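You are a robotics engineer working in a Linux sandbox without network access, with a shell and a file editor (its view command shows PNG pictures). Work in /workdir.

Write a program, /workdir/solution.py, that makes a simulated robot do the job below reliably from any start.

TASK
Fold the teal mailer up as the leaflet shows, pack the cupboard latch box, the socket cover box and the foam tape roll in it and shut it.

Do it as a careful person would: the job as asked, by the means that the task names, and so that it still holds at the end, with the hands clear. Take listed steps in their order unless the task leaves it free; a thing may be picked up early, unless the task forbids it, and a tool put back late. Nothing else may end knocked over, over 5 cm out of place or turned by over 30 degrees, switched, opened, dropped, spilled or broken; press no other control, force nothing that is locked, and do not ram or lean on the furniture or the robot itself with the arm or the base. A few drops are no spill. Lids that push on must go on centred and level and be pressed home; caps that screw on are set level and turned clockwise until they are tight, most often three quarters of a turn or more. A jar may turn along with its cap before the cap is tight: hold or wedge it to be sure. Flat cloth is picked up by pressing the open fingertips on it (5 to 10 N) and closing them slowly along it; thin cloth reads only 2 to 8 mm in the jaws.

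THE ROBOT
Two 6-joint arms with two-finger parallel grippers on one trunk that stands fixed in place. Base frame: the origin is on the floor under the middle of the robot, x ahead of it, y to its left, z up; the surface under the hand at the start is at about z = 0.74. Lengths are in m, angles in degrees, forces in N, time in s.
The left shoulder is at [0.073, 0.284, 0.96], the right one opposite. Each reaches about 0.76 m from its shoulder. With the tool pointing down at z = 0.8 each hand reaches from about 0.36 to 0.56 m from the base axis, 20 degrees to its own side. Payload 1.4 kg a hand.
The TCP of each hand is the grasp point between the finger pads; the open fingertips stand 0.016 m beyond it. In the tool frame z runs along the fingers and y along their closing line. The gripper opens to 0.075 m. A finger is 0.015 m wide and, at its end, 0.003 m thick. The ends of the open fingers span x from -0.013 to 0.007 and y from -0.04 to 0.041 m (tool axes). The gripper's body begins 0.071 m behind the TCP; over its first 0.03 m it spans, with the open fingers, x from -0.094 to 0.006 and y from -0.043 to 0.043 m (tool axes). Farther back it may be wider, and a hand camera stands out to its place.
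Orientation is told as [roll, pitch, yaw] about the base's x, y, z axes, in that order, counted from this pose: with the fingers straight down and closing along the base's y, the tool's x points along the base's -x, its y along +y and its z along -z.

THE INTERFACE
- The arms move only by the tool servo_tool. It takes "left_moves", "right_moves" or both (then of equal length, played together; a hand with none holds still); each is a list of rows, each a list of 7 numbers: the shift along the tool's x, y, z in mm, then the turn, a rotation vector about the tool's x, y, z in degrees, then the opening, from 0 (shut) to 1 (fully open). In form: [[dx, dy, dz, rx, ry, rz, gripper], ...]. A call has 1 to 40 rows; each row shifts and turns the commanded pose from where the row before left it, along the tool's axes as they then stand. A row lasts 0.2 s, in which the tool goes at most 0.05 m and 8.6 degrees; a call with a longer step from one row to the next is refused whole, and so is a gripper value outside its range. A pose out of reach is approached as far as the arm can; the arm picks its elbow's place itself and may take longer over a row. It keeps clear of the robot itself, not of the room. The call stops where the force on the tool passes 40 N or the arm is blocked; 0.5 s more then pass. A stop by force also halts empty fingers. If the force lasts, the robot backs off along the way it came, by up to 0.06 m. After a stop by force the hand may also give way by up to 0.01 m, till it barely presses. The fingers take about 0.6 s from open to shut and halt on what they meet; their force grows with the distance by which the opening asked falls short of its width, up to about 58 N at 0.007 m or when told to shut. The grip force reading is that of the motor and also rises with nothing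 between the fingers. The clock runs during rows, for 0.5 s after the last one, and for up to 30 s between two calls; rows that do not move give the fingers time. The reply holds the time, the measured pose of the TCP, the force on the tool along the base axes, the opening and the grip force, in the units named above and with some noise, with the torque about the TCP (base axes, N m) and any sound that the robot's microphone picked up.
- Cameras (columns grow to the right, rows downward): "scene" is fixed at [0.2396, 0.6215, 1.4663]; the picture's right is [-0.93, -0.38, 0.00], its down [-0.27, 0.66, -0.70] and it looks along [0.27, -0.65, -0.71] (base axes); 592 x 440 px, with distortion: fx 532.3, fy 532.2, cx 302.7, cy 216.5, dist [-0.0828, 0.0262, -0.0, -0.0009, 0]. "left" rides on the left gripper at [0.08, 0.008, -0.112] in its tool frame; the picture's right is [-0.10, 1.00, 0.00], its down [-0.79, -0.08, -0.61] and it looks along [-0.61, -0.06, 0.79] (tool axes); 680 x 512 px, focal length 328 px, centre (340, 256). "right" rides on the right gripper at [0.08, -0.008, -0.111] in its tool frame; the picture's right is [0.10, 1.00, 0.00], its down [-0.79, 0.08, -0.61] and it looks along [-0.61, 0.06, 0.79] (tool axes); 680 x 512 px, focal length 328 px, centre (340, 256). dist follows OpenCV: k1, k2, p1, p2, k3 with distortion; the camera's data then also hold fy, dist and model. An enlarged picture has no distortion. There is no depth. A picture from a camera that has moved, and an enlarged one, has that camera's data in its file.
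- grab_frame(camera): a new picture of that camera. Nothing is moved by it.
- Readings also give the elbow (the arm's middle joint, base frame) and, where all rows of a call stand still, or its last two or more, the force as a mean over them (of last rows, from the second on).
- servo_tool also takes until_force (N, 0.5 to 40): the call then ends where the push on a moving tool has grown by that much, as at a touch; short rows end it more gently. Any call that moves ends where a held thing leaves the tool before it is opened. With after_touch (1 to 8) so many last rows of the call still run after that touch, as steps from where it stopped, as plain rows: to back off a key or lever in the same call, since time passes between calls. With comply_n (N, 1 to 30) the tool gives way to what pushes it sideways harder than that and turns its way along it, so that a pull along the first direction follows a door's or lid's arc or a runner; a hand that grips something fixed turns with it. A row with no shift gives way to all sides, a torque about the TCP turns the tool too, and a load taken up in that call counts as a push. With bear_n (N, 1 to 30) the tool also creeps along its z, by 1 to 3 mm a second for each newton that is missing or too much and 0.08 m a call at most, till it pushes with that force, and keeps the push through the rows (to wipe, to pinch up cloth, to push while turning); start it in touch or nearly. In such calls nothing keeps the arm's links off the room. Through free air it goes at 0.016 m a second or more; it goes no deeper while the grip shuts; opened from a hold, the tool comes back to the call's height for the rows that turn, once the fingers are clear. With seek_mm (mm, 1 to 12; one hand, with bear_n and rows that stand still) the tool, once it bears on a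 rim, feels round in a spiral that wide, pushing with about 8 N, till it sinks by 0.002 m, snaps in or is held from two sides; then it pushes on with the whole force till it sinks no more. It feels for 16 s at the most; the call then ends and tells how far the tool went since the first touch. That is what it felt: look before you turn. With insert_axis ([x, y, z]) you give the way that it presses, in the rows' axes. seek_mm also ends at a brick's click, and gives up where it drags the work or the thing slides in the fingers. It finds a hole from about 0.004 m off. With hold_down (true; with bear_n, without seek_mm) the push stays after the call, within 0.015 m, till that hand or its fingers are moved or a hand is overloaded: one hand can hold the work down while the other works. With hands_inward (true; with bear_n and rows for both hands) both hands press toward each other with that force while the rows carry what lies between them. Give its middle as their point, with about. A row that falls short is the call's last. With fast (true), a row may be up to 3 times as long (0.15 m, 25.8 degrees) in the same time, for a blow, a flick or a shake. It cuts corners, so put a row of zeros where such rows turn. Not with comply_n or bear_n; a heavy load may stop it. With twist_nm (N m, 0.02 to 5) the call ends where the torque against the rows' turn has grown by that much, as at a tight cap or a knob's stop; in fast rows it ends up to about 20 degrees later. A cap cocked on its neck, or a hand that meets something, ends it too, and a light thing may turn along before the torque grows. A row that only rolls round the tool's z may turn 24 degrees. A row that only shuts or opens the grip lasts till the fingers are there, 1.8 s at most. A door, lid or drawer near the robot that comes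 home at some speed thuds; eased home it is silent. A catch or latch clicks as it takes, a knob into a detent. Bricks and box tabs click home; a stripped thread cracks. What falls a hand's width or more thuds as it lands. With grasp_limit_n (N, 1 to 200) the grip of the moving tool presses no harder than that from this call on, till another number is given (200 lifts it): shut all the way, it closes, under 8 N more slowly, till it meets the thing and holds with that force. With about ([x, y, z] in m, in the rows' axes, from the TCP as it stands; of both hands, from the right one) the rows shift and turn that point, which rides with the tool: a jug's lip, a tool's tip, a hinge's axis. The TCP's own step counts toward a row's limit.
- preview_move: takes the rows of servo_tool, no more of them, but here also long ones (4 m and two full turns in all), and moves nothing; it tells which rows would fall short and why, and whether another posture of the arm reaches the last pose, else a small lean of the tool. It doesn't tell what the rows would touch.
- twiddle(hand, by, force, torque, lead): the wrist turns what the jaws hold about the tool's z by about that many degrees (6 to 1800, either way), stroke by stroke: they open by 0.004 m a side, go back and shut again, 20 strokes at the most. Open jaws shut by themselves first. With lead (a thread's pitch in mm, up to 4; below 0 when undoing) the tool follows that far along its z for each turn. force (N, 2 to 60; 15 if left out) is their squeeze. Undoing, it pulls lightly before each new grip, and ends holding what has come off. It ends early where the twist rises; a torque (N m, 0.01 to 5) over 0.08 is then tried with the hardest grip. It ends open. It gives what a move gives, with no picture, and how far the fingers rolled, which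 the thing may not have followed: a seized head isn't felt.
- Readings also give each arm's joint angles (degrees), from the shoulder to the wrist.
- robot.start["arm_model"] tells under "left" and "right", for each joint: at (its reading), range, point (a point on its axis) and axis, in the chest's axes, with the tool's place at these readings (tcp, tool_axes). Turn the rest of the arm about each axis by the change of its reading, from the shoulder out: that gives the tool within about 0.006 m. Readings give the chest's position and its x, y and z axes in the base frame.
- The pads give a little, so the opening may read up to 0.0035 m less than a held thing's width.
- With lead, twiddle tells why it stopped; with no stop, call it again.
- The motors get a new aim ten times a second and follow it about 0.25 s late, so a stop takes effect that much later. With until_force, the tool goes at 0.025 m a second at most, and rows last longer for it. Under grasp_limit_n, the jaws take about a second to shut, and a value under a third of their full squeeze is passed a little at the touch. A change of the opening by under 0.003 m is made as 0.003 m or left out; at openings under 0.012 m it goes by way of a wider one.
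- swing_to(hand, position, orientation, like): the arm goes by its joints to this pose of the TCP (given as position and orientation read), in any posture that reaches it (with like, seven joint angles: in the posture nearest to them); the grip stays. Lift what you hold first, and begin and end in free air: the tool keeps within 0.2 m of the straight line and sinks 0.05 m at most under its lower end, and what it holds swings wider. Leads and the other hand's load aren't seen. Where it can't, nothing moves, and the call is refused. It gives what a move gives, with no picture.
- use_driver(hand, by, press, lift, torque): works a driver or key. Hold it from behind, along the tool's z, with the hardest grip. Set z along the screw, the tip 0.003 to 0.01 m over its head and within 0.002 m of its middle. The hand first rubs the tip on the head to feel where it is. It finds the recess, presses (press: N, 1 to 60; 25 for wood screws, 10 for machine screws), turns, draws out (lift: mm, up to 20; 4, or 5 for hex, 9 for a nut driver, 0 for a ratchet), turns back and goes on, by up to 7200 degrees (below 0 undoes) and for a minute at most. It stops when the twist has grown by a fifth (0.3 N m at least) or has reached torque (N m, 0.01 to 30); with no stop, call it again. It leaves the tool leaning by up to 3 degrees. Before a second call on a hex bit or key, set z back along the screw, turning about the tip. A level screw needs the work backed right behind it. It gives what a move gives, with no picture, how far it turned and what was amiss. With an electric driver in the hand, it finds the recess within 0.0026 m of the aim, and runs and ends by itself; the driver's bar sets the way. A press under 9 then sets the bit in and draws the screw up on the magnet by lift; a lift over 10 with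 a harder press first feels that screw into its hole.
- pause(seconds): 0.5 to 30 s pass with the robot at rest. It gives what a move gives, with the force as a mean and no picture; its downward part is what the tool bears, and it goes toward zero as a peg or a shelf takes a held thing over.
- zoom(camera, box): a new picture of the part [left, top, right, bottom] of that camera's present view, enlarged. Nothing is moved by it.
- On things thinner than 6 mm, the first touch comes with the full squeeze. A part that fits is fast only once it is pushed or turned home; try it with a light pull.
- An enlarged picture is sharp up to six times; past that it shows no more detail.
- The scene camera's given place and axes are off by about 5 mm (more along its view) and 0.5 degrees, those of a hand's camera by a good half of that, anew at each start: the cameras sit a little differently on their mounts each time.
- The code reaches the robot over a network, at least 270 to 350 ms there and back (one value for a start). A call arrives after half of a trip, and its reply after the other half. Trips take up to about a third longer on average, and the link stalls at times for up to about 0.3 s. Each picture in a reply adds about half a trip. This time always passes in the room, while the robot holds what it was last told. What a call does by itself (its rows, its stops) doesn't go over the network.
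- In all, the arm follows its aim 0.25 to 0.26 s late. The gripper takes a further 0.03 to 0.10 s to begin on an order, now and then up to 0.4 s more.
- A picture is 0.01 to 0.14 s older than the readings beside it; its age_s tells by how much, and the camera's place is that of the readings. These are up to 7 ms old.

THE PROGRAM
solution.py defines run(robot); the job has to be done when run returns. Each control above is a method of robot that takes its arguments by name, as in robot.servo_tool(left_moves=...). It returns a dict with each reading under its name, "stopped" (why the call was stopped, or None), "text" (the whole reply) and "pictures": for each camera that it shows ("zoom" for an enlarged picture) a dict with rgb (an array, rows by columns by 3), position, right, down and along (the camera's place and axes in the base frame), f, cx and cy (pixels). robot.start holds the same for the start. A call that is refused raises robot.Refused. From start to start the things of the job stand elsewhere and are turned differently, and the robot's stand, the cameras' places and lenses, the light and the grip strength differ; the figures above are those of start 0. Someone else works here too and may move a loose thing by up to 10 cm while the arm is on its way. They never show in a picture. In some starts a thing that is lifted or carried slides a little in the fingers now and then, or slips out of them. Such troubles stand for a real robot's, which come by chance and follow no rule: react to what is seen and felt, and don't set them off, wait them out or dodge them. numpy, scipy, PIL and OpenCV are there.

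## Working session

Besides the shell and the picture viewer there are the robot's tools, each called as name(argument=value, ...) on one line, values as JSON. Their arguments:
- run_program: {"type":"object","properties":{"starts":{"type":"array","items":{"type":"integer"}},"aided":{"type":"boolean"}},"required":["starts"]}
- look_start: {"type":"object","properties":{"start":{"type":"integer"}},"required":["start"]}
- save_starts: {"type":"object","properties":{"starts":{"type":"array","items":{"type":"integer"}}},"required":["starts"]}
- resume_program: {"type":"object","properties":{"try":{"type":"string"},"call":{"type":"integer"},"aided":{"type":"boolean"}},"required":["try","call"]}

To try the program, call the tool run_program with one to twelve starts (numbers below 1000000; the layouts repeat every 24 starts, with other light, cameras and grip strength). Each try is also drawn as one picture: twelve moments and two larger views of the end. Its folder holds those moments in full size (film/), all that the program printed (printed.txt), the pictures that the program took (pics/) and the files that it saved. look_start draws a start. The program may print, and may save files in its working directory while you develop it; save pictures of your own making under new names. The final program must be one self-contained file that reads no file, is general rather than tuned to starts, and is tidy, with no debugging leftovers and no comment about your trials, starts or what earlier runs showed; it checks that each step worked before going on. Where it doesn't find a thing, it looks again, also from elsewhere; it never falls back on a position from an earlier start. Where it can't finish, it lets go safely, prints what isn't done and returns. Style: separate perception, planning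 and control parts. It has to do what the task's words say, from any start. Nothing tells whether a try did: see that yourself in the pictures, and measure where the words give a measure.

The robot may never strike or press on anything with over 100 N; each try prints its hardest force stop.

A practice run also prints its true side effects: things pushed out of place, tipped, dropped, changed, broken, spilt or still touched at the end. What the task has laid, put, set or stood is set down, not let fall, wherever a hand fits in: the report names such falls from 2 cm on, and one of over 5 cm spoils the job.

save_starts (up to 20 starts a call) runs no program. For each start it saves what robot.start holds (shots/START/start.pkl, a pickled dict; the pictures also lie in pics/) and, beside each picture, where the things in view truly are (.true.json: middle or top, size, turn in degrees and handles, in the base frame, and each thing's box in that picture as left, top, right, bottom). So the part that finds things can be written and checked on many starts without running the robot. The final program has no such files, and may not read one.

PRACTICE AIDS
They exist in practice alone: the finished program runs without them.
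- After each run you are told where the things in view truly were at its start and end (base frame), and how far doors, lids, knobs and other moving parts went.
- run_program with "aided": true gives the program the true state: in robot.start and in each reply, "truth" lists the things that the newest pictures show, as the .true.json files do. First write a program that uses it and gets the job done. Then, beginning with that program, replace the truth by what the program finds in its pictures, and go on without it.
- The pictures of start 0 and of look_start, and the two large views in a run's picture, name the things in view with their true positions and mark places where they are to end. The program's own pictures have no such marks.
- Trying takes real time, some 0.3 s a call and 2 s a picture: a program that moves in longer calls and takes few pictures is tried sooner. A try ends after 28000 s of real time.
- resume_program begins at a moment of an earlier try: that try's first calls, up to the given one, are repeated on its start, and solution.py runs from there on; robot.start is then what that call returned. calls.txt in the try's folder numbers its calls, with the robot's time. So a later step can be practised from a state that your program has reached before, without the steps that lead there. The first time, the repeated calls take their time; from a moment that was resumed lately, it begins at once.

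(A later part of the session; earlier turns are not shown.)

```bash
cd /workdir; ls; wc -l src/*.py dev/*.py; cat src/job.py
```

```text
__pycache__
dev
pics
runs
shots
solution.py
src
src_old
start0
   238 src/ctl.py
   166 src/geo.py
   841 src/job.py
   167 src/model.py
   296 src/moves.py
   174 src/plan.py
   144 src/push.py
   450 src/see.py
    13 dev/build.py
    10 dev/c.py
     2 dev/cal.py
    40 dev/calfit.py
   262 dev/common.py
     5 dev/dbg.py
    13 dev/e1.py
     7 dev/e2.py
     5 dev/e3.py
    38 dev/exp1.py
    36 dev/exp2.py
    25 dev/exp3.py
    14 dev/exp4.py
    80 dev/harness.py
   132 dev/lib0.py
    40 dev/lib1.py
     9 dev/load.py
    18 dev/m.py
    26 dev/mkcal.py
    49 dev/mock.py
    52 dev/model0.py
    28 dev/ortho.py
    10 dev/p.py
    19 dev/parts.py
    68 dev/pnp.py
    22 dev/reach.py
    20 dev/survey.py
    20 dev/survey2.py
    27 dev/t.py
    18 dev/t2.py
    36 dev/t3.py
    11 dev/t4.py
    21 dev/t5.py
    13 dev/t6.py
    12 dev/t7.py
    21 dev/t8.py
    19 dev/t9.py
    14 dev/v.py
   122 dev/wrap.py
  3853 total


# ======================================================================= the job


class Survey:
    """Getting to know the robot's errors and the table."""

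    def __init__(self, rig):
        self.rig, self.room = rig, rig.room

    def first_sight(self):
        for attempt in range(3):
            views = [self.rig.view("scene")] + [self.rig.view(hand) for hand in HANDS if attempt]
            blank = find_blank(views)
            if blank:
                return Fit(views[:1], blank, FLAT_DOUBT).mailer, views[0]
            for hand in HANDS:
                self.rig.travel(hand, for_hand(hand, pose(lean(-20, -20 - 10 * attempt, 15), (370, 250, 940))))
        raise Trouble("the flat mailer is not to be seen")

    def calibrate(self):
        """Find the joints' offsets and the cameras' true mounts from views of the flat blank."""
        rig = self.rig
        rig.rest()
        blank, scene = self.first_sight()
        self.room.mailer = blank
        located = locate_camera(scene, blank)
        shots = [("scene", lambda *_: scene.frame, *located)] if located else []
        for hand in HANDS:
            arm = rig[hand]
            postures = viewpoints(arm, apply(blank.place, (15, 0, 0)), self.room, rig.obstacle(hand), (215, 290), 25)
            for angles in varied_tour(postures, arm.posture, 10):
                rig.swing(hand, angles, 0)
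                view = rig.view(hand)
                located = locate_camera(view, blank)
                if located:
                    shots.append((hand, arm.camera_model(), *located))
            if sum(shot[0] == hand for shot in shots) < 5:
                raise Trouble(f"the {hand} camera has too few good views of the mailer")
            rig.rest(hand)
        place, errors, misfits = calibrate(shots, blank)
        if np.median(misfits) > 2.5:
            raise Trouble("the views of the mailer do not agree")
        self.room.mailer = blank.at(place)
        for camera, (offsets, shift, mount) in errors.items():
            rig.mounts[camera] = mount
            if camera in HANDS:
                rig[camera].correct(offsets, shift)

    def side_views(self, hand):
        """Views of the table on one side, each from another place."""
        for tool in (pose(lean(0, 0, 20), (440, 330, 950)), pose(lean(-70, 0, 10), (420, 250, 930)), pose(lean(0, 15, 5), (330, 400, 930))):
            self.rig.travel(hand, for_hand(hand, tool), OPEN)
            yield self.rig.view(hand)

    def map_table(self, items):
        views = [self.rig.view("scene")] + [view for hand in HANDS for view in self.side_views(hand)]
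        self.room.table = Table(views, self.room.mailer)
        for item in items:
            item.place = find_item(item, views, self.room.table.margin(plan_points(0)) > -10)
            if item.place is None:
                self.search(item)

    def search(self, item):
        """Look for a thing all over the table, beginning on the side where it was last seen."""
        where, views = self.room.table.margin(plan_points(0)) > -10, [self.rig.view("scene")]
        for hand in HANDS[::-1] if item.place is not None and item.place[1, 3] < 0 else HANDS:
            self.rig.rest(other(hand))
            views += self.side_views(hand)
            self.rig.travel(hand, for_hand(hand, pose(lean(-20, -30, 15), (370, 250, 950))))
            views.append(self.rig.view(hand))
            item.place = find_item(item, views, where)
            if item.place is not None:
                return
        raise Trouble(f"the {item.name} is not to be seen")


WORK_X = 405.0  # both hands reach all round the mailer when its middle lies this far ahead


def stay(*push):
    """The hand keeps its aim and pushes with this force."""
    return Waypoint(None, push)


class Bench:
    """The mailer as it was last seen, and moves that are given in its frame for the left hand."""

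    def __init__(self, rig):
        self.rig, self.room = rig, rig.room
        self.creased, self.spans, self.holds = set(), {}, {}

    @property
    def mailer(self):
        return self.room.mailer

    def expect(self, folds):
        """Folds that are about to change, each with its least, likeliest and greatest angle."""
        self.room.mailer = self.mailer.but({key: angles[1] for key, angles in folds.items()})
        self.spans.update({key: angles[::2] for key, angles in folds.items()})
        self.creased.update(folds)

    def settle(self, folds):
        """Folds that are locked at a right angle from now on."""
        self.room.mailer = self.mailer.but(dict.fromkeys(folds, 90))
        self.spans = {key: span for key, span in self.spans.items() if key not in folds}
        self.creased.difference_update(folds)

    def doubt(self):
        folds = [30 if key in self.spans else 5 if key in self.creased else 0.7 for key in list(PANELS)[1:]]
        return np.array([*((4, 4, 2) if self.holds else (12, 12, 6)), *folds], float)

    def more_views(self, hand):
        """Ever more views of the mailer; for the later ones a hand that is free goes elsewhere."""
        middle = apply(self.mailer.place, (20, 0, 40))
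        yield self.rig.view(hand)
        yield self.rig.view("scene", (middle, 300))
        if other(hand) not in self.holds:
            yield self.rig.view(other(hand))
        if hand not in self.holds:
            arm = self.rig[hand]
            postures = viewpoints(arm, middle, self.room, self.rig.obstacle(hand), (260, 330), 40)
            for angles in varied_tour(postures, arm.posture, 3) if postures else ():
                self.rig.swing(hand, angles)
                yield self.rig.view(hand)

    def look(self, hand, least=2):
        """Update the mailer from at least so many views, the first of them by this hand's camera."""
        views = []
        for view in self.more_views(hand):
            views.append(view)
            fit = len(views) >= least and track(views, self.mailer, self.doubt(), self.spans)
            if fit:
                self.room.mailer, self.spans = fit.mailer, {}
                return
        raise Trouble("the mailer is not to be made out")

    def placed(self, hand, point):
        place = self.mailer.place
        tool = self.rig[hand].aim if point.tool is None else place @ for_hand(hand, point.tool)
        return point._replace(tool=tool, push=place[:3, :3] @ (np.array(point.push) * (1, SIDES[hand], 1)))

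    def play(self, paths, step=15.0, rest=0):
        self.rig.move({hand: [self.placed(hand, point) for point in path] for hand, path in paths.items()}, step, rest)

    def go(self, hand, point):
        self.free(hand)
        point = self.placed(hand, point)
        self.rig.travel(hand, point.tool, point.opening)

    def approach(self, hand, point):
        """Go to where a piece of work begins, and take a last look from there."""
        self.go(hand, point)
        self.look(hand, least=1)
        if gap(self.rig[hand].aim, self.placed(hand, point).tool)[0] > 15:
            self.go(hand, point)

    def press(self, hand, points, force, most, slack=5.0):
        """Follow waypoints whose push of 1 N is scaled to what it takes to keep up with them."""
        arm = self.rig[hand]
        for point in points:
            point = self.placed(hand, point)
            for _ in range(3):
                self.rig.move({hand: [point._replace(push=force * point.push)]}, step=8)
                lag, spent = arm.lag @ point.push, force >= most
                force = np.clip(force + 0.8 * lag / arm.give(point.push), 0, most)
                if lag < slack or spent:
                    break

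    def clear(self, *hands):
        for hand in hands or HANDS:
            self.free(hand)
            self.rig.rest(hand)

    def hold(self, hand, kind, force=None):
        """Press the mailer onto the table."""
        path = HOLDS[kind]
        bearing = path[-1] if force is None else path[-1]._replace(push=(0, 0, -force))
        if self.holds.get(hand) != kind:
            self.clear(other(hand))
            self.approach(hand, path[0])
            self.play({hand: path[:-2]}, step=25)
            self.holds[hand] = kind
            self.play({hand: [path[-2], bearing]}, step=5, rest=1)
        elif abs(self.rig[hand].push[2] - bearing.push[2]) > 1 and not self.rig[hand].adrift:
            self.play({hand: [stay(*bearing.push)]})

    def pinch(self, hand, kind, tool_for, opening, retreat, down=0.0):
        """Take a panel between the fingers."""
        if self.holds.get(hand) != (kind, opening, retreat):
            self.approach(hand, Waypoint(backed(tool_for(self.mailer), retreat), opening=opening))
            self.play({hand: [Waypoint(backed(tool_for(self.mailer), distance)) for distance in (retreat, 0)]})
            self.holds[hand] = (kind, opening, retreat)
            self.rig.grip(hand, 0, 40)
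            if down:
                self.play({hand: [stay(0, 0, -down)]})

    def free(self, hand):
        """End a hold."""
        kind, tool = self.holds.pop(hand, None), self.rig[hand].aim
        if kind in HOLDS:
            self.rig.move({hand: [tool, shifted(tool, (0, 0, 18)), self.placed(hand, HOLDS[kind][0]).tool]}, step=25)
        elif kind:
            self.rig.move({hand: [tool]})
            self.rig.grip(hand, kind[1])
            self.rig.move({hand: [backed(tool, kind[2])]}, step=20)

    def draw_back(self, hand):
        """Take the force off, let go of the card and leave along the fingers."""
        arm = self.rig[hand]
        if self.mailer and gap(arm.tool, standby(hand))[0] > 30 and self.mailer.distance(np.vstack(arm.parts())) < 90:
            tool = arm.tool
            self.rig.move({hand: [tool]})
            if arm.width > 1.5:
                self.rig.grip(hand, min(OPEN, arm.width + 25))
            self.rig.move({hand: [shifted(backed(tool, 70), (0, 0, 5))]}, step=15)

    def back_off(self):
        """After a mishap both hands leave the mailer as well as they can, one that holds it last."""
        for hand in sorted(HANDS, key=self.holds.__contains__):
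            with suppress(Trouble):
                if hand in self.holds:
                    self.free(hand)
                else:
                    self.draw_back(hand)
            with suppress(Trouble):
                self.rig.rest(hand)

    def recover(self):
        """Back off and find the mailer again, from either side."""
        self.back_off()
        try:
            self.look("left", least=3)
        except Trouble:
            self.back_off()
            self.look("right", least=4)

    def ensure(self, what, done, action, tries=3):
        """Repeat an action (it is told the number of the attempt) until its result is seen."""
        for attempt in range(tries):
            if done():
                return
            try:
                action(attempt)
            except Trouble:
                self.recover()
        if not done():
            raise Trouble(f"could not {what}")

    def carry(self, goal, distance, angle):
        """Slide the mailer to a place by its front wall."""
        def reach(hand, pinch):
            def reachable(place):
                return all(posture_for(self.rig[hand], backed(place @ pinch, retreat)) is not None for retreat in (0, 75))

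            return list(takewhile(reachable, [between(self.mailer.place, goal, share) for share in np.linspace(0, 1, 21)]))

        def slide(_):
            hand, index = max(product(HANDS, (0, 1)), key=lambda pair: len(reach(pair[0], wall_pinches(self.mailer)[pair[1]])))
            self.clear(other(hand))
            self.approach(hand, Waypoint(for_hand(hand, backed(wall_pinches(self.mailer)[index], 75)), opening=45))
            pinch = wall_pinches(self.mailer)[index]
            places = reach(hand, pinch)
            if len(places) < 2:
                raise Trouble("the front wall is out of reach")
            self.rig.move({hand: [backed(places[0] @ pinch, 60), places[0] @ pinch]}, step=15)
            self.rig.grip(hand, 0, 15)
            self.room.mailer = self.mailer.at(places[-1])
            self.rig.move({hand: [shifted(place @ pinch, (0, 0, 3)) for place in places[::2]] + [places[-1] @ pinch]}, step=15)
            self.rig.grip(hand, 40)
            self.rig.move({hand: [backed(places[-1] @ pinch, 75)]}, step=20)
            self.look(hand)

        self.ensure("slide the mailer to its place", lambda: np.all(np.less(gap(self.mailer.place, goal), (distance, angle))),
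                    slide, tries=5)

    def centre(self):
        """Bring the mailer back before the robot if it has been pushed away."""
        self.carry(on_table(WORK_X, 0, 0), 18, 6)


class Handler:
    """Picking the things up and setting them down."""

    def __init__(self, bench, survey):
        self.bench, self.survey, self.rig, self.room = bench, survey, bench.rig, bench.room
        self.items, self.packed, self.taken_at = packing_list(), [], None

    def others(self, item):
        return [thing for thing in self.items if thing is not item] + [self.room.mailer]

    def hand_for(self, item):
        return "left" if item.place[1, 3] > 0 else "right"

    def grasp_for(self, item, loose):
        return choose_grasp(self.rig[self.hand_for(item)], item, item.place, self.others(item), loose)

    def sight(self, item, hand, radius=150.0):
        """Update a thing's place from this hand's camera; False if it is not near where it was."""
        view, level = self.rig.view(hand), item.place[2, 3] - TABLE_Z
        seen = find_item(item, [view], np.linalg.norm(plan_points(level) - item.place[:3, 3], axis=2) < radius, level)
        if seen is not None:
            turns = round((heading(item.place) - heading(seen)) / 180)
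            item.place = fit_item(item, view, seen @ pose(turn("z", 0 if item.round else 180 * turns)))
        return seen is not None

    def hover(self, item, loose):
        """Bring a hand close over a thing, wherever it has got to; returns the hand and the grasp."""
        for _ in range(6):
< truncated lines 369-569 >
...t + 68, free[0] if free else reaches[-1]), y, yaw)

    def raise_back(self):
        bench, hand = self.bench, self.lid_hand
        bench.carry(self.work_place(-30 * SIDES[hand], 93 * SIDES[hand]), 30, 7)

        def advance(attempt):
            bench.hold(other(hand), "from the front")
            if self.edge_height("flap", (LID_END, 0)) < 11:
                way_in, lift, way_out = lift_lid(-10 + 12 * (attempt % 3))
                bench.approach(hand, way_in[0])
                bench.play({hand: way_in}, step=20)
                bench.expect({"back": (0, 4, 25), "lid": (0, 2, 25)})
                bench.play({hand: lift}, step=8, rest=3)
                bench.play({hand: way_out}, step=18)
            else:
                if self.mailer["back"] < 30:
                    swing, way_out = swing_lid()
                    bench.go(hand, swing[0])
                    bench.expect({"back": (0, 45, 90), "lid": (-5, 9, 70), "flap": (-5, 0, 25)})
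                    bench.play({hand: swing}, step=16, rest=10)
                    bench.play({hand: way_out}, step=20)
                fold, way_out = fold_back()
                bench.go(hand, fold[0])
                bench.expect({"back": (0, 58, 90)})
                bench.play({hand: fold}, step=12)
                self.rig.wait(6)
                bench.play({hand: way_out}, step=14)
            bench.look(hand)

        bench.ensure("raise the back wall", lambda: self.mailer["back"] > 48, advance, tries=8)

    def set_wall(self, wall, hand, yaw):
        """Bend a wall far enough over that it springs back to nearly upright."""
        bench, hands = self.bench, (hand, other(hand))
        way_in, both, alone, way_out = (dict(zip(hands, part)) for part in overfold(yaw, 161))

        def bend(_):
            bench.carry(self.work_place(-30 * SIDES[self.lid_hand], 93 * SIDES[self.lid_hand]), 50, 12)
            for each in hands:
                if gap(self.rig[each].aim, bench.placed(each, way_in[each][0]).tool)[0] > 30:
                    bench.go(each, way_in[each][0]._replace(tool=backed(way_in[each][0].tool, 50)))
            bench.play(way_in, step=20)
            bench.expect({"back": (50, 84, 100), "front": (50, 84 if wall == "front" else 78, 100)})
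            bench.creased.update(f"{side} {wall} ear" for side in SIDES)
            bench.play(both, step=10)
            bench.play(alone, step=8)
            self.rig.wait(8)
            bench.play(way_out, step=12)
            self.overfolded.add(wall)
            bench.look(hand, least=3)

        bench.ensure(f"set the {wall} wall upright", lambda: wall in self.overfolded and self.mailer[wall] > 79, bend, tries=4)

    def set_walls(self):
        self.set_wall("back", self.lid_hand, BACK)
        self.set_wall("front", other(self.lid_hand), FRONT)
        for hand in HANDS:
            self.rig.move({hand: [backed(self.rig[hand].aim, 50)]})

    def face_robot(self):
        self.bench.carry(self.work_place(0, 0), 20, 10)
        self.bench.carry(on_table(WORK_X, 0, 0), 10, 3)

    def fold_ears(self, hands=HANDS[::-1]):
        """An ear that stands out ever so little catches the side wall, so each has to stay a little too far in."""
        bench = self.bench
        for hand, wall in product(hands, ("front", "back")):
            name = f"{hand} {wall} ear"

            def fold(attempt):
                top = (151 if wall == "front" else 159) + 4 * attempt
                bench.centre()
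                bench.hold(other(hand), "inside")
                bench.approach(hand, fold_ear(self.mailer, wall, top)[0][0])
                way_in, sweep, way_out = fold_ear(self.mailer, wall, top)
                bench.play({hand: way_in}, step=25)
                bench.expect({name: (-25, 97, 125), wall: (50, self.mailer[wall] - 5, 95)})
                bench.play({hand: sweep}, step=10)
                self.rig.wait(8)
                bench.play({hand: way_out})
                bench.look(hand)

            bench.ensure(f"fold the {name} in", lambda: self.mailer[name] > 93, fold)

    def straighten_walls(self, hand):
        for wall in ("back", "front"):
            if self.mailer[wall] < 82:
                way_in, nudge, way_out = straighten(wall)
                self.bench.hold(other(hand), "inside")
                self.bench.go(hand, way_in[0])
                self.bench.play({hand: way_in[1:]}, step=25)
                self.bench.expect({wall: (70, 85, 100)})
                self.bench.play({hand: nudge}, step=8, rest=2)
                self.bench.play({hand: way_out})


class SideWall:
    """One side wall goes up, and its top and inner wall are rolled in until their two tabs click into the slots."""

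    def __init__(self, folder, hand, clicks):
        self.folder, self.bench, self.rig, self.hand, self.clicks = folder, folder.bench, folder.rig, hand, clicks
        self.outer, self.top, self.inner = (f"{hand} {part}" for part in ("outer", "top", "inner"))

    @property
    def mailer(self):
        return self.bench.mailer

    @property
    def rolled(self):
        return self.mailer[self.top] + self.mailer[self.inner]

    @property
    def slope(self):
        """Of the strip's free edge over its hinge on the base."""
        _, out, height = on_panel(self.mailer, self.inner, (0, SIDES[self.hand] * STRIP_END, 0))[0]
        return np.degrees(np.arctan2(height, abs(out) - HALF_Y))

    def locked(self):
        return self.rig.clicks >= self.clicks

    def lift(self, attempt):
        bench, hand = self.bench, self.hand
        way_in, lift, way_out = lift_strip((0, 12, -12)[attempt % 3])
        bench.hold(other(hand), "inside")
        bench.approach(hand, way_in[0])
        bench.play({hand: way_in}, step=20)
        bench.expect({self.outer: (0, 1, 30), self.inner: (0, 15, 30)})
        bench.play({hand: lift}, step=8, rest=10)
        bench.play({hand: way_out}, step=18)

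    def swing(self):
        bench, hand = self.bench, self.hand
        bench.hold(other(hand), "inside", 20)
        way_in, swing, way_out = swing_strip(self.slope)
        bench.go(hand, way_in[0])
        bench.expect({self.outer: (0, 38, 75)})
        bench.play({hand: way_in}, step=10)
        self.rig.grip(hand, 0, 25)
        bench.play({hand: swing}, step=12, rest=10)
        bench.play({hand: way_out}, step=15)

    def coax(self):
        """Tabs that drag on the base are eased over it by a light pinch that slides upward."""
        bench, hand, arm = self.bench, self.hand, self.rig[self.hand]
        for _ in range(3):
            if arm.width > 14 and not self.locked():
                self.rig.grip(hand, arm.width + 4)
                bench.play({hand: [press_strip(arm.opening, above=8)]}, step=6)
                self.rig.grip(hand, 6, 8)
                bench.play({hand: [press_strip(6, above=32)]}, step=4, rest=3)

    def seat(self):
        """The jaws squeeze and give way under the palm's pressure until the tabs find their slots."""
        for opening, force in ((12, 0), (11, 26), (3, 26), (12, 26), (12, 0), (3, 0), (3, 18), (12, 28), (7, 28), (14, 28)):
            if not self.locked():
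                self.rig.grip(self.hand, opening)
                self.bench.play({self.hand: [press_strip(opening, force)]}, step=6, rest=2)
        self.bench.play({self.hand: [press_strip(self.rig[self.hand].opening)]})

    def roll(self):
        bench, hand, rolled = self.bench, self.hand, self.rolled
        bench.hold(other(hand), "inside", 20)
        way_in = (raise_strip if rolled < 55 else straddle_strip)(self.mailer[self.outer])
        bench.go(hand, way_in[0])
        bench.expect({self.outer: (30, 88, 100), self.top: (10, 85, 110), self.inner: (20, 95, 110)})
        bench.play({hand: way_in}, step=14)
        bench.play({hand: roll_strip(0 if rolled < 55 else min(rolled - 20, 90)) + [press_strip(7, above=12)]}, step=7, rest=4)
        for _ in range(3):
            if not self.locked():
                self.coax()
                self.seat()
        self.rig.grip(hand, 40)
        self.rig.move({hand: [backed(self.rig[hand].aim, 110)]}, step=15)

    def press_top(self):
        bench, hand, path = self.bench, self.hand, HOLDS["on the side wall"]
        bench.hold(other(hand), "inside", 20)
        bench.approach(hand, path[0])
        bench.play({hand: path[:-2]}, step=20)
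        bench.play({hand: path[-2:]}, step=5, rest=3)
        bench.play({hand: path[-2::-1]}, step=20)
        bench.expect({self.outer: (30, 88, 100), self.top: (10, 85, 110), self.inner: (20, 95, 110)})

    def advance(self, attempt):
        """The next piece of work, as the strip stands."""
        self.bench.centre()
        if self.mailer[self.outer] < 13 and self.rolled < 45:
            self.folder.fold_ears([self.hand])
            self.folder.straighten_walls(self.hand)
        if self.rolled > 160 and self.mailer[self.outer] > 80:
            self.press_top()
        elif self.slope < 4:
            self.lift(attempt)
        elif self.mailer[self.outer] < 22 and self.rolled < 55:
            self.swing()
        else:
            self.roll()
        self.note_lock()
        self.bench.look(self.hand)

    def note_lock(self):
        if self.locked():
            self.bench.settle([self.outer, self.top, self.inner, f"{self.hand} front ear", f"{self.hand} back ear"])

    def make(self):
        self.bench.ensure(f"lock the {self.hand} side wall", self.locked, self.advance, tries=7)
        self.note_lock()


class Closer:
    """The leaflet's last two steps."""

    def __init__(self, bench):
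        self.bench, self.rig, self.room = bench, bench.rig, bench.room

    @property
    def mailer(self):
        return self.room.mailer

    def fold_flap(self):
        bench = self.bench

        def fold(attempt):
            top = 108 + 6 * attempt
            bench.centre()
            bench.pinch("right", "lid", lid_pinch, 60, 95)
            bench.approach("left", moved_by(behind_flap(self.mailer, 0, 20), (0, 0, 40)))
            bench.play({"left": [moved_by(behind_flap(self.mailer, 0, off), (0, 0, 0)) for off in (20, 0)]})
            bench.expect({"flap": (0, 58, 100)})
            bench.press("left", [behind_flap(self.mailer, angle) for angle in np.linspace(15, top, 10)], 3.5, 9)
            way_out = [moved_by(behind_flap(self.mailer, angle), (0, 0, 0)) for angle in (top - 15, top - 35, 40)]
            bench.play({"left": way_out + [moved_by(way_out[-1], (0, 90, 20))]})
            bench.look("left")

        bench.ensure("fold the tuck flap", lambda: self.mailer["flap"] > 48, fold)

    def fold_wings(self):
        bench = self.bench
        for hand in HANDS:
            name = f"{hand} wing"

            def fold(attempt):
                bench.centre()
                if hand == "left":
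                    bench.pinch("right", "lid", lid_pinch, 60, 95)
                else:
                    bench.pinch("left", "flap", flap_pinch, 40, 60, down=6)
                bench.approach(hand, fold_wing(self.mailer, 168)[0][0])
                way_in, sweep, way_out = fold_wing(self.mailer, 168 + 3 * attempt)
                bench.play({hand: way_in})
                bench.expect({name: (0, 99, 130)})
                bench.play({hand: sweep}, step=8)
                self.rig.wait(7)
                bench.play({hand: way_out}, step=12)
                bench.look(hand)

            bench.ensure(f"fold the {name}", lambda: self.mailer[name] > 91, fold)

    def shut(self):
        bench, hand = self.bench, "right"

        def close(attempt):
            bench.free("left")
            bench.hold("left", "on the side wall")
            bench.approach(hand, moved_by(astride_lid(self.mailer, self.mailer["lid"], self.mailer["flap"], 0, 60), (0, 0, 25)))
            mailer, lid, flap = self.mailer, self.mailer["lid"], self.mailer["flap"]
            bench.expect({"lid": (30, 88, 95), "flap": (40, 90, 110)})
            bench.play({hand: [astride_lid(mailer, lid, angle, force, 55)
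                               for angle, force in zip(np.linspace(flap, 114, 6), np.linspace(0, 5.5, 6))]}, step=6, rest=2)
            path = [astride_lid(mailer, angle, 114, 5.5) for angle in (12, 20, 28, 34, 40, 45, 50, 54, 58, 62) if angle > lid]
            bench.play({hand: path}, step=5, rest=1)
            rear = apply(inverse(lid_frame(mailer, 62)) @ path[-1].tool, (0, path[-1].opening / 2, TIP))[2] - WALL - CARD / 2
            bench.press(hand, [on_lid(mailer, angle, rear) for angle in (64, 68, 73, 78, 84, 90)], 3, 12, slack=3)
            self.rig.wait(10)
            tool = self.rig[hand].aim
            self.rig.move({hand: [tool, shifted(tool, (0, 0, 15)), shifted(tool, (0, 0, 70))]}, step=8)
            bench.look(hand)

        bench.ensure("shut the lid", lambda: self.mailer["lid"] > 84, close, tries=1)
        bench.clear()


class Job:
    def __init__(self, robot):
        self.rig = Rig(robot, Room())
        self.survey, self.bench = Survey(self.rig), Bench(self.rig)
        self.handler, self.folder, self.closer = Handler(self.bench, self.survey), Folder(self.bench), Closer(self.bench)

    def steps(self):
        survey, handler, folder, closer = self.survey, self.handler, self.folder, self.closer
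        return [("find the mailer", survey.calibrate),
                ("find the things", lambda: survey.map_table(handler.items)),
                ("set the things aside", handler.clear_table),
                ("lay the blank sideways", lambda: folder.lay_sideways(handler.items)),
                ("raise the front wall", folder.raise_front),
                ("raise the back wall", folder.raise_back),
                ("set both walls upright", folder.set_walls),
                ("turn the mailer to the front", folder.face_robot),
                ("fold the four ears in", folder.fold_ears),
                ("roll the left side wall", SideWall(folder, "left", clicks=2).make),
                ("roll the right side wall", SideWall(folder, "right", clicks=4).make),
                ("pack the things", handler.pack),
                ("fold the tuck flap", closer.fold_flap),
                ("fold the lid's wings", closer.fold_wings),
                ("shut the lid", closer.shut)]

    def attempt(self, step):
        """A step that has given up gets one more chance from a fresh look."""
        try:
            step()
        except Trouble:
            self.bench.back_off()
            if self.rig.room.table:
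                self.bench.recover()
            step()

    def carry_out(self):
        steps = self.steps()
        for index, (_, step) in enumerate(steps):
            try:
                self.attempt(step)
            except Trouble as trouble:
                self.bench.back_off()
                print(f"Stopped: {trouble}. Not done: {'; '.join(what for what, _ in steps[index:])}.")
                return
        print("The mailer is folded, packed and shut.")


def run(robot):
    Job(robot).carry_out()
```

```bash
cd /workdir; sed -n 290,530p src/job.py
```

```text
    def others(self, item):
        return [thing for thing in self.items if thing is not item] + [self.room.mailer]

    def hand_for(self, item):
        return "left" if item.place[1, 3] > 0 else "right"

    def grasp_for(self, item, loose):
        return choose_grasp(self.rig[self.hand_for(item)], item, item.place, self.others(item), loose)

    def sight(self, item, hand, radius=150.0):
        """Update a thing's place from this hand's camera; False if it is not near where it was."""
        view, level = self.rig.view(hand), item.place[2, 3] - TABLE_Z
        seen = find_item(item, [view], np.linalg.norm(plan_points(level) - item.place[:3, 3], axis=2) < radius, level)
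        if seen is not None:
            turns = round((heading(item.place) - heading(seen)) / 180)
            item.place = fit_item(item, view, seen @ pose(turn("z", 0 if item.round else 180 * turns)))
        return seen is not None

    def hover(self, item, loose):
        """Bring a hand close over a thing, wherever it has got to; returns the hand and the grasp."""
        for _ in range(6):
            hand, grasp = self.hand_for(item), self.grasp_for(item, loose)
            if grasp is None:
                raise Trouble(f"the {item.name} is out of reach")

            def still_there(height, tolerance):
                if not self.sight(item, hand):
                    self.withdraw(hand)
                    self.survey.search(item)
                    return False
                near = np.all(np.less(gap(self.rig[hand].aim, backed(item.place @ grasp, height)), tolerance))
                return near and can_grasp(self.rig[hand], item.place @ grasp)

            if abs(item.place[1, 3]) < 250:
                self.bench.clear(other(hand))
            self.rig.travel(hand, backed(item.place @ grasp, 70), OPEN)
            if still_there(70, (18, 10)):
                self.rig.move({hand: [backed(item.place @ grasp, 24)]}, step=15)
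                if still_there(24, (10, 8)):
                    return hand, grasp
                self.withdraw(hand)
        raise Trouble(f"the {item.name} cannot be located")

    def withdraw(self, hand):
        """Draw a hand that is low over the table back along its fingers."""
        tool = self.rig[hand].aim
        if tool[2, 3] < TABLE_Z + 65:
            self.rig.move({hand: [backed(tool, TABLE_Z + 90 - tool[2, 3])]}, step=20)

    def pick(self, item, hand, grasp):
        tool = self.taken_at = item.place @ grasp
        self.rig.move({hand: [tool]}, step=8)
        if not item.size[1] - 12 < self.rig.grip(hand, 0, 14 if item.round else 25) < item.size[1] + 6:
            raise Trouble(f"the {item.name} is not in the fingers")
        self.rig[hand].load = apply(inverse(grasp), item.hull)
        self.rig.move({hand: [shifted(tool, (0, 0, 40))]}, step=15)
        self.check_grip(item, hand)

    def check_grip(self, item, hand):
        if self.rig[hand].width < item.size[1] - 12:
            raise Trouble(f"the {item.name} has slipped out of the fingers")

    def release(self, hand, opening):
        self.rig.grip(hand, opening)
        self.rig[hand].load = np.zeros((0, 3))

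    def set_down(self, hand, tool):
        self.rig.move({hand: [shifted(tool, (0, 0, 10)), tool, Waypoint(tool, (0, 0, -2))]}, step=12)
        self.release(hand, OPEN)
        self.rig.move({hand: [tool, backed(tool, 70)]}, step=25)

    def park(self, item):
        hand, grasp = self.hover(item, loose=True)
        place = parking_place(self.rig[hand], item, grasp, self.others(item), self.room)
        self.pick(item, hand, grasp)
        self.rig.travel(hand, shifted(place @ grasp, (0, 0, 40)))
        self.check_grip(item, hand)
        item.place = place
        self.set_down(hand, place @ grasp)
        if not self.sight(item, hand, 90):
            raise Trouble(f"the {item.name} is not where it was set down")

    def empty_hands(self, item):
        """After a mishap: a thing that is still held goes back to where it was taken."""
        for hand in HANDS:
            arm = self.rig[hand]
            if len(arm.load) and arm.width > item.size[1] - 12:
                self.rig.travel(hand, shifted(self.taken_at, (0, 0, 40)))
                self.set_down(hand, self.taken_at)
            elif len(arm.load) or arm.tool[2, 3] < TABLE_Z + 65:
                self.release(hand, max(arm.width, item.size[1] + 8))
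                self.withdraw(hand)

    def set_aside(self, item):
        for _ in range(4):
            if np.abs(apply(item.place, item.hull)[:, 1]).min() > 420 and self.grasp_for(item, loose=False) is not None:
                return
            try:
                return self.park(item)
            except Trouble:
                self.empty_hands(item)
                self.survey.search(item)
        raise Trouble(f"could not set the {item.name} aside")

    def clear_table(self):
        """The outermost thing goes first, until the blank has room to be turned and folded."""
        for item in sorted(self.items, key=lambda item: -abs(item.place[1, 3])):
            self.set_aside(item)

    def put_in(self, item, level):
        bench = self.bench
        if self.grasp_for(item, loose=False) is None:
            self.park(item)
        hand, grasp = self.hover(item, loose=False)
        self.pick(item, hand, grasp)
        way_in, lowering = packing_path(level)
        bench.clear(other(hand))
        bench.go(hand, way_in[0])
        self.check_grip(item, hand)
        bench.look(hand)
        bench.play({hand: way_in[1:]}, step=20)
        self.check_grip(item, hand)
        bench.play({hand: lowering}, step=10, rest=1)
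        self.release(hand, item.size[1] + 8)
        bench.play({hand: [lowering[1]] + way_in[:0:-1]}, step=15)

    def is_inside(self, item, level):
        """Whether a look into the tray shows the thing there."""
        hand, before = self.hand_for(item), item.place
        self.bench.clear(other(hand))
        self.bench.go(hand, OVER_TRAY)
        item.place = self.room.mailer.place @ pose(turn("z", 90), (0, 0, level))
        inside = self.sight(item, hand, 70) and np.all(np.abs(apply(inverse(self.room.mailer.place), item.place[:3, 3])[:2]) < (40, 70))
        if not inside:
            item.place = before
        return inside

    def pack(self):
        """The things are stacked in the middle, where the wings and the flap will not meet them."""
        for item in self.items[len(self.packed):]:
            level = CARD + sum(thing.size[2] for thing in self.packed)
            for _ in range(4):
                try:
                    self.bench.centre()
                    self.put_in(item, level)
                except Trouble:
                    self.empty_hands(item)
                    self.bench.recover()
                if self.is_inside(item, level):
                    break
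                self.survey.search(item)
            else:
                raise Trouble(f"could not pack the {item.name}")
            self.packed.append(item)


class Folder:
    """The leaflet's steps up to the open tray."""

    def __init__(self, bench):
        self.bench, self.rig, self.room = bench, bench.rig, bench.room
        self.overfolded = set()

    @property
    def mailer(self):
        return self.room.mailer

    @property
    def lid_hand(self):
        """The hand on the lid's side while the mailer lies sideways."""
        return "left" if wrap(self.mailer["yaw"]) > 0 else "right"

    def lay_sideways(self, items):
        """With the lid to one side, each hand has room behind one of the long walls."""
        bench, planner = self.bench, PushPlanner(self.rig.arms, self.room.table, items)

        def push(_):
            hand, path, expected = planner.next_push(self.mailer.place)
            bench.clear(other(hand))
            self.rig.travel(hand, path[0].tool, 0)
            self.rig.move({hand: path[1:]}, step=13)
            self.room.mailer = self.mailer.at(expected)
            bench.look(hand)

        bench.clear()
        bench.look("left", least=3)
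        bench.ensure("turn the blank", lambda: off_sideways(self.mailer["x"] + 1j * self.mailer["y"], self.mailer["yaw"], self.room.table) < 1,
                     push, tries=30)

    def edge_height(self, name, point):
        return on_panel(self.mailer, name, (*point, 0))[0][2]

    def raise_front(self):
        bench, holder = self.bench, self.lid_hand
        hand = other(holder)

        def advance(attempt):
            bench.hold(holder, "from the lid's side")
            if self.mailer["front"] < 4:
                way_in, lift, way_out = lift_front(-30 - 8 * (attempt % 3))
                bench.approach(hand, way_in[0])
                bench.play({hand: way_in}, step=20)
                bench.expect({"front": (0, 9, 35)})
                bench.play({hand: lift, holder: [stay(0, 0, -24)] * 3 + [stay(-9, 0, -24)]}, step=6)
                bench.play({hand: way_out, holder: [stay(0, 0, -18)]}, step=12)
            else:
                hook, (fold, way_out) = hook_front(), fold_front()
                bench.go(hand, hook[0])
                bench.expect({"front": (0, 77, 100)})
                bench.play({hand: hook}, step=10)
                bench.play({hand: fold}, step=12)
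                self.rig.wait(6)
                bench.play({hand: way_out}, step=18)
            bench.look(hand)

        bench.ensure("raise the front wall", lambda: self.mailer["front"] > 58, advance, tries=8)

    def work_place(self, y, yaw):
        """As far out as the hands like it, if the table's edge and the leaflet allow."""
        table, reaches = self.room.table, np.arange(WORK_X, 369, -5)
        free = [x for x in reaches if table.leaflet_distance(np.array([x, y, TABLE_Z])) > STRIP_END + 25]
        return on_table(max(table.front + 68, free[0] if free else reaches[-1]), y, yaw)

    def raise_back(self):
        bench, hand = self.bench, self.lid_hand
        bench.carry(self.work_place(-30 * SIDES[hand], 93 * SIDES[hand]), 30, 7)

        def advance(attempt):
            bench.hold(other(hand), "from the front")
            if self.edge_height("flap", (LID_END, 0)) < 11:
                way_in, lift, way_out = lift_lid(-10 + 12 * (attempt % 3))
                bench.approach(hand, way_in[0])
                bench.play({hand: way_in}, step=20)
                bench.expect({"back": (0, 4, 25), "lid": (0, 2, 25)})
                bench.play({hand: lift}, step=8, rest=3)
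                bench.play({hand: way_out}, step=18)
            else:
                if self.mailer["back"] < 30:
                    swing, way_out = swing_lid()
                    bench.go(hand, swing[0])
                    bench.expect({"back": (0, 45, 90), "lid": (-5, 9, 70), "flap": (-5, 0, 25)})
```

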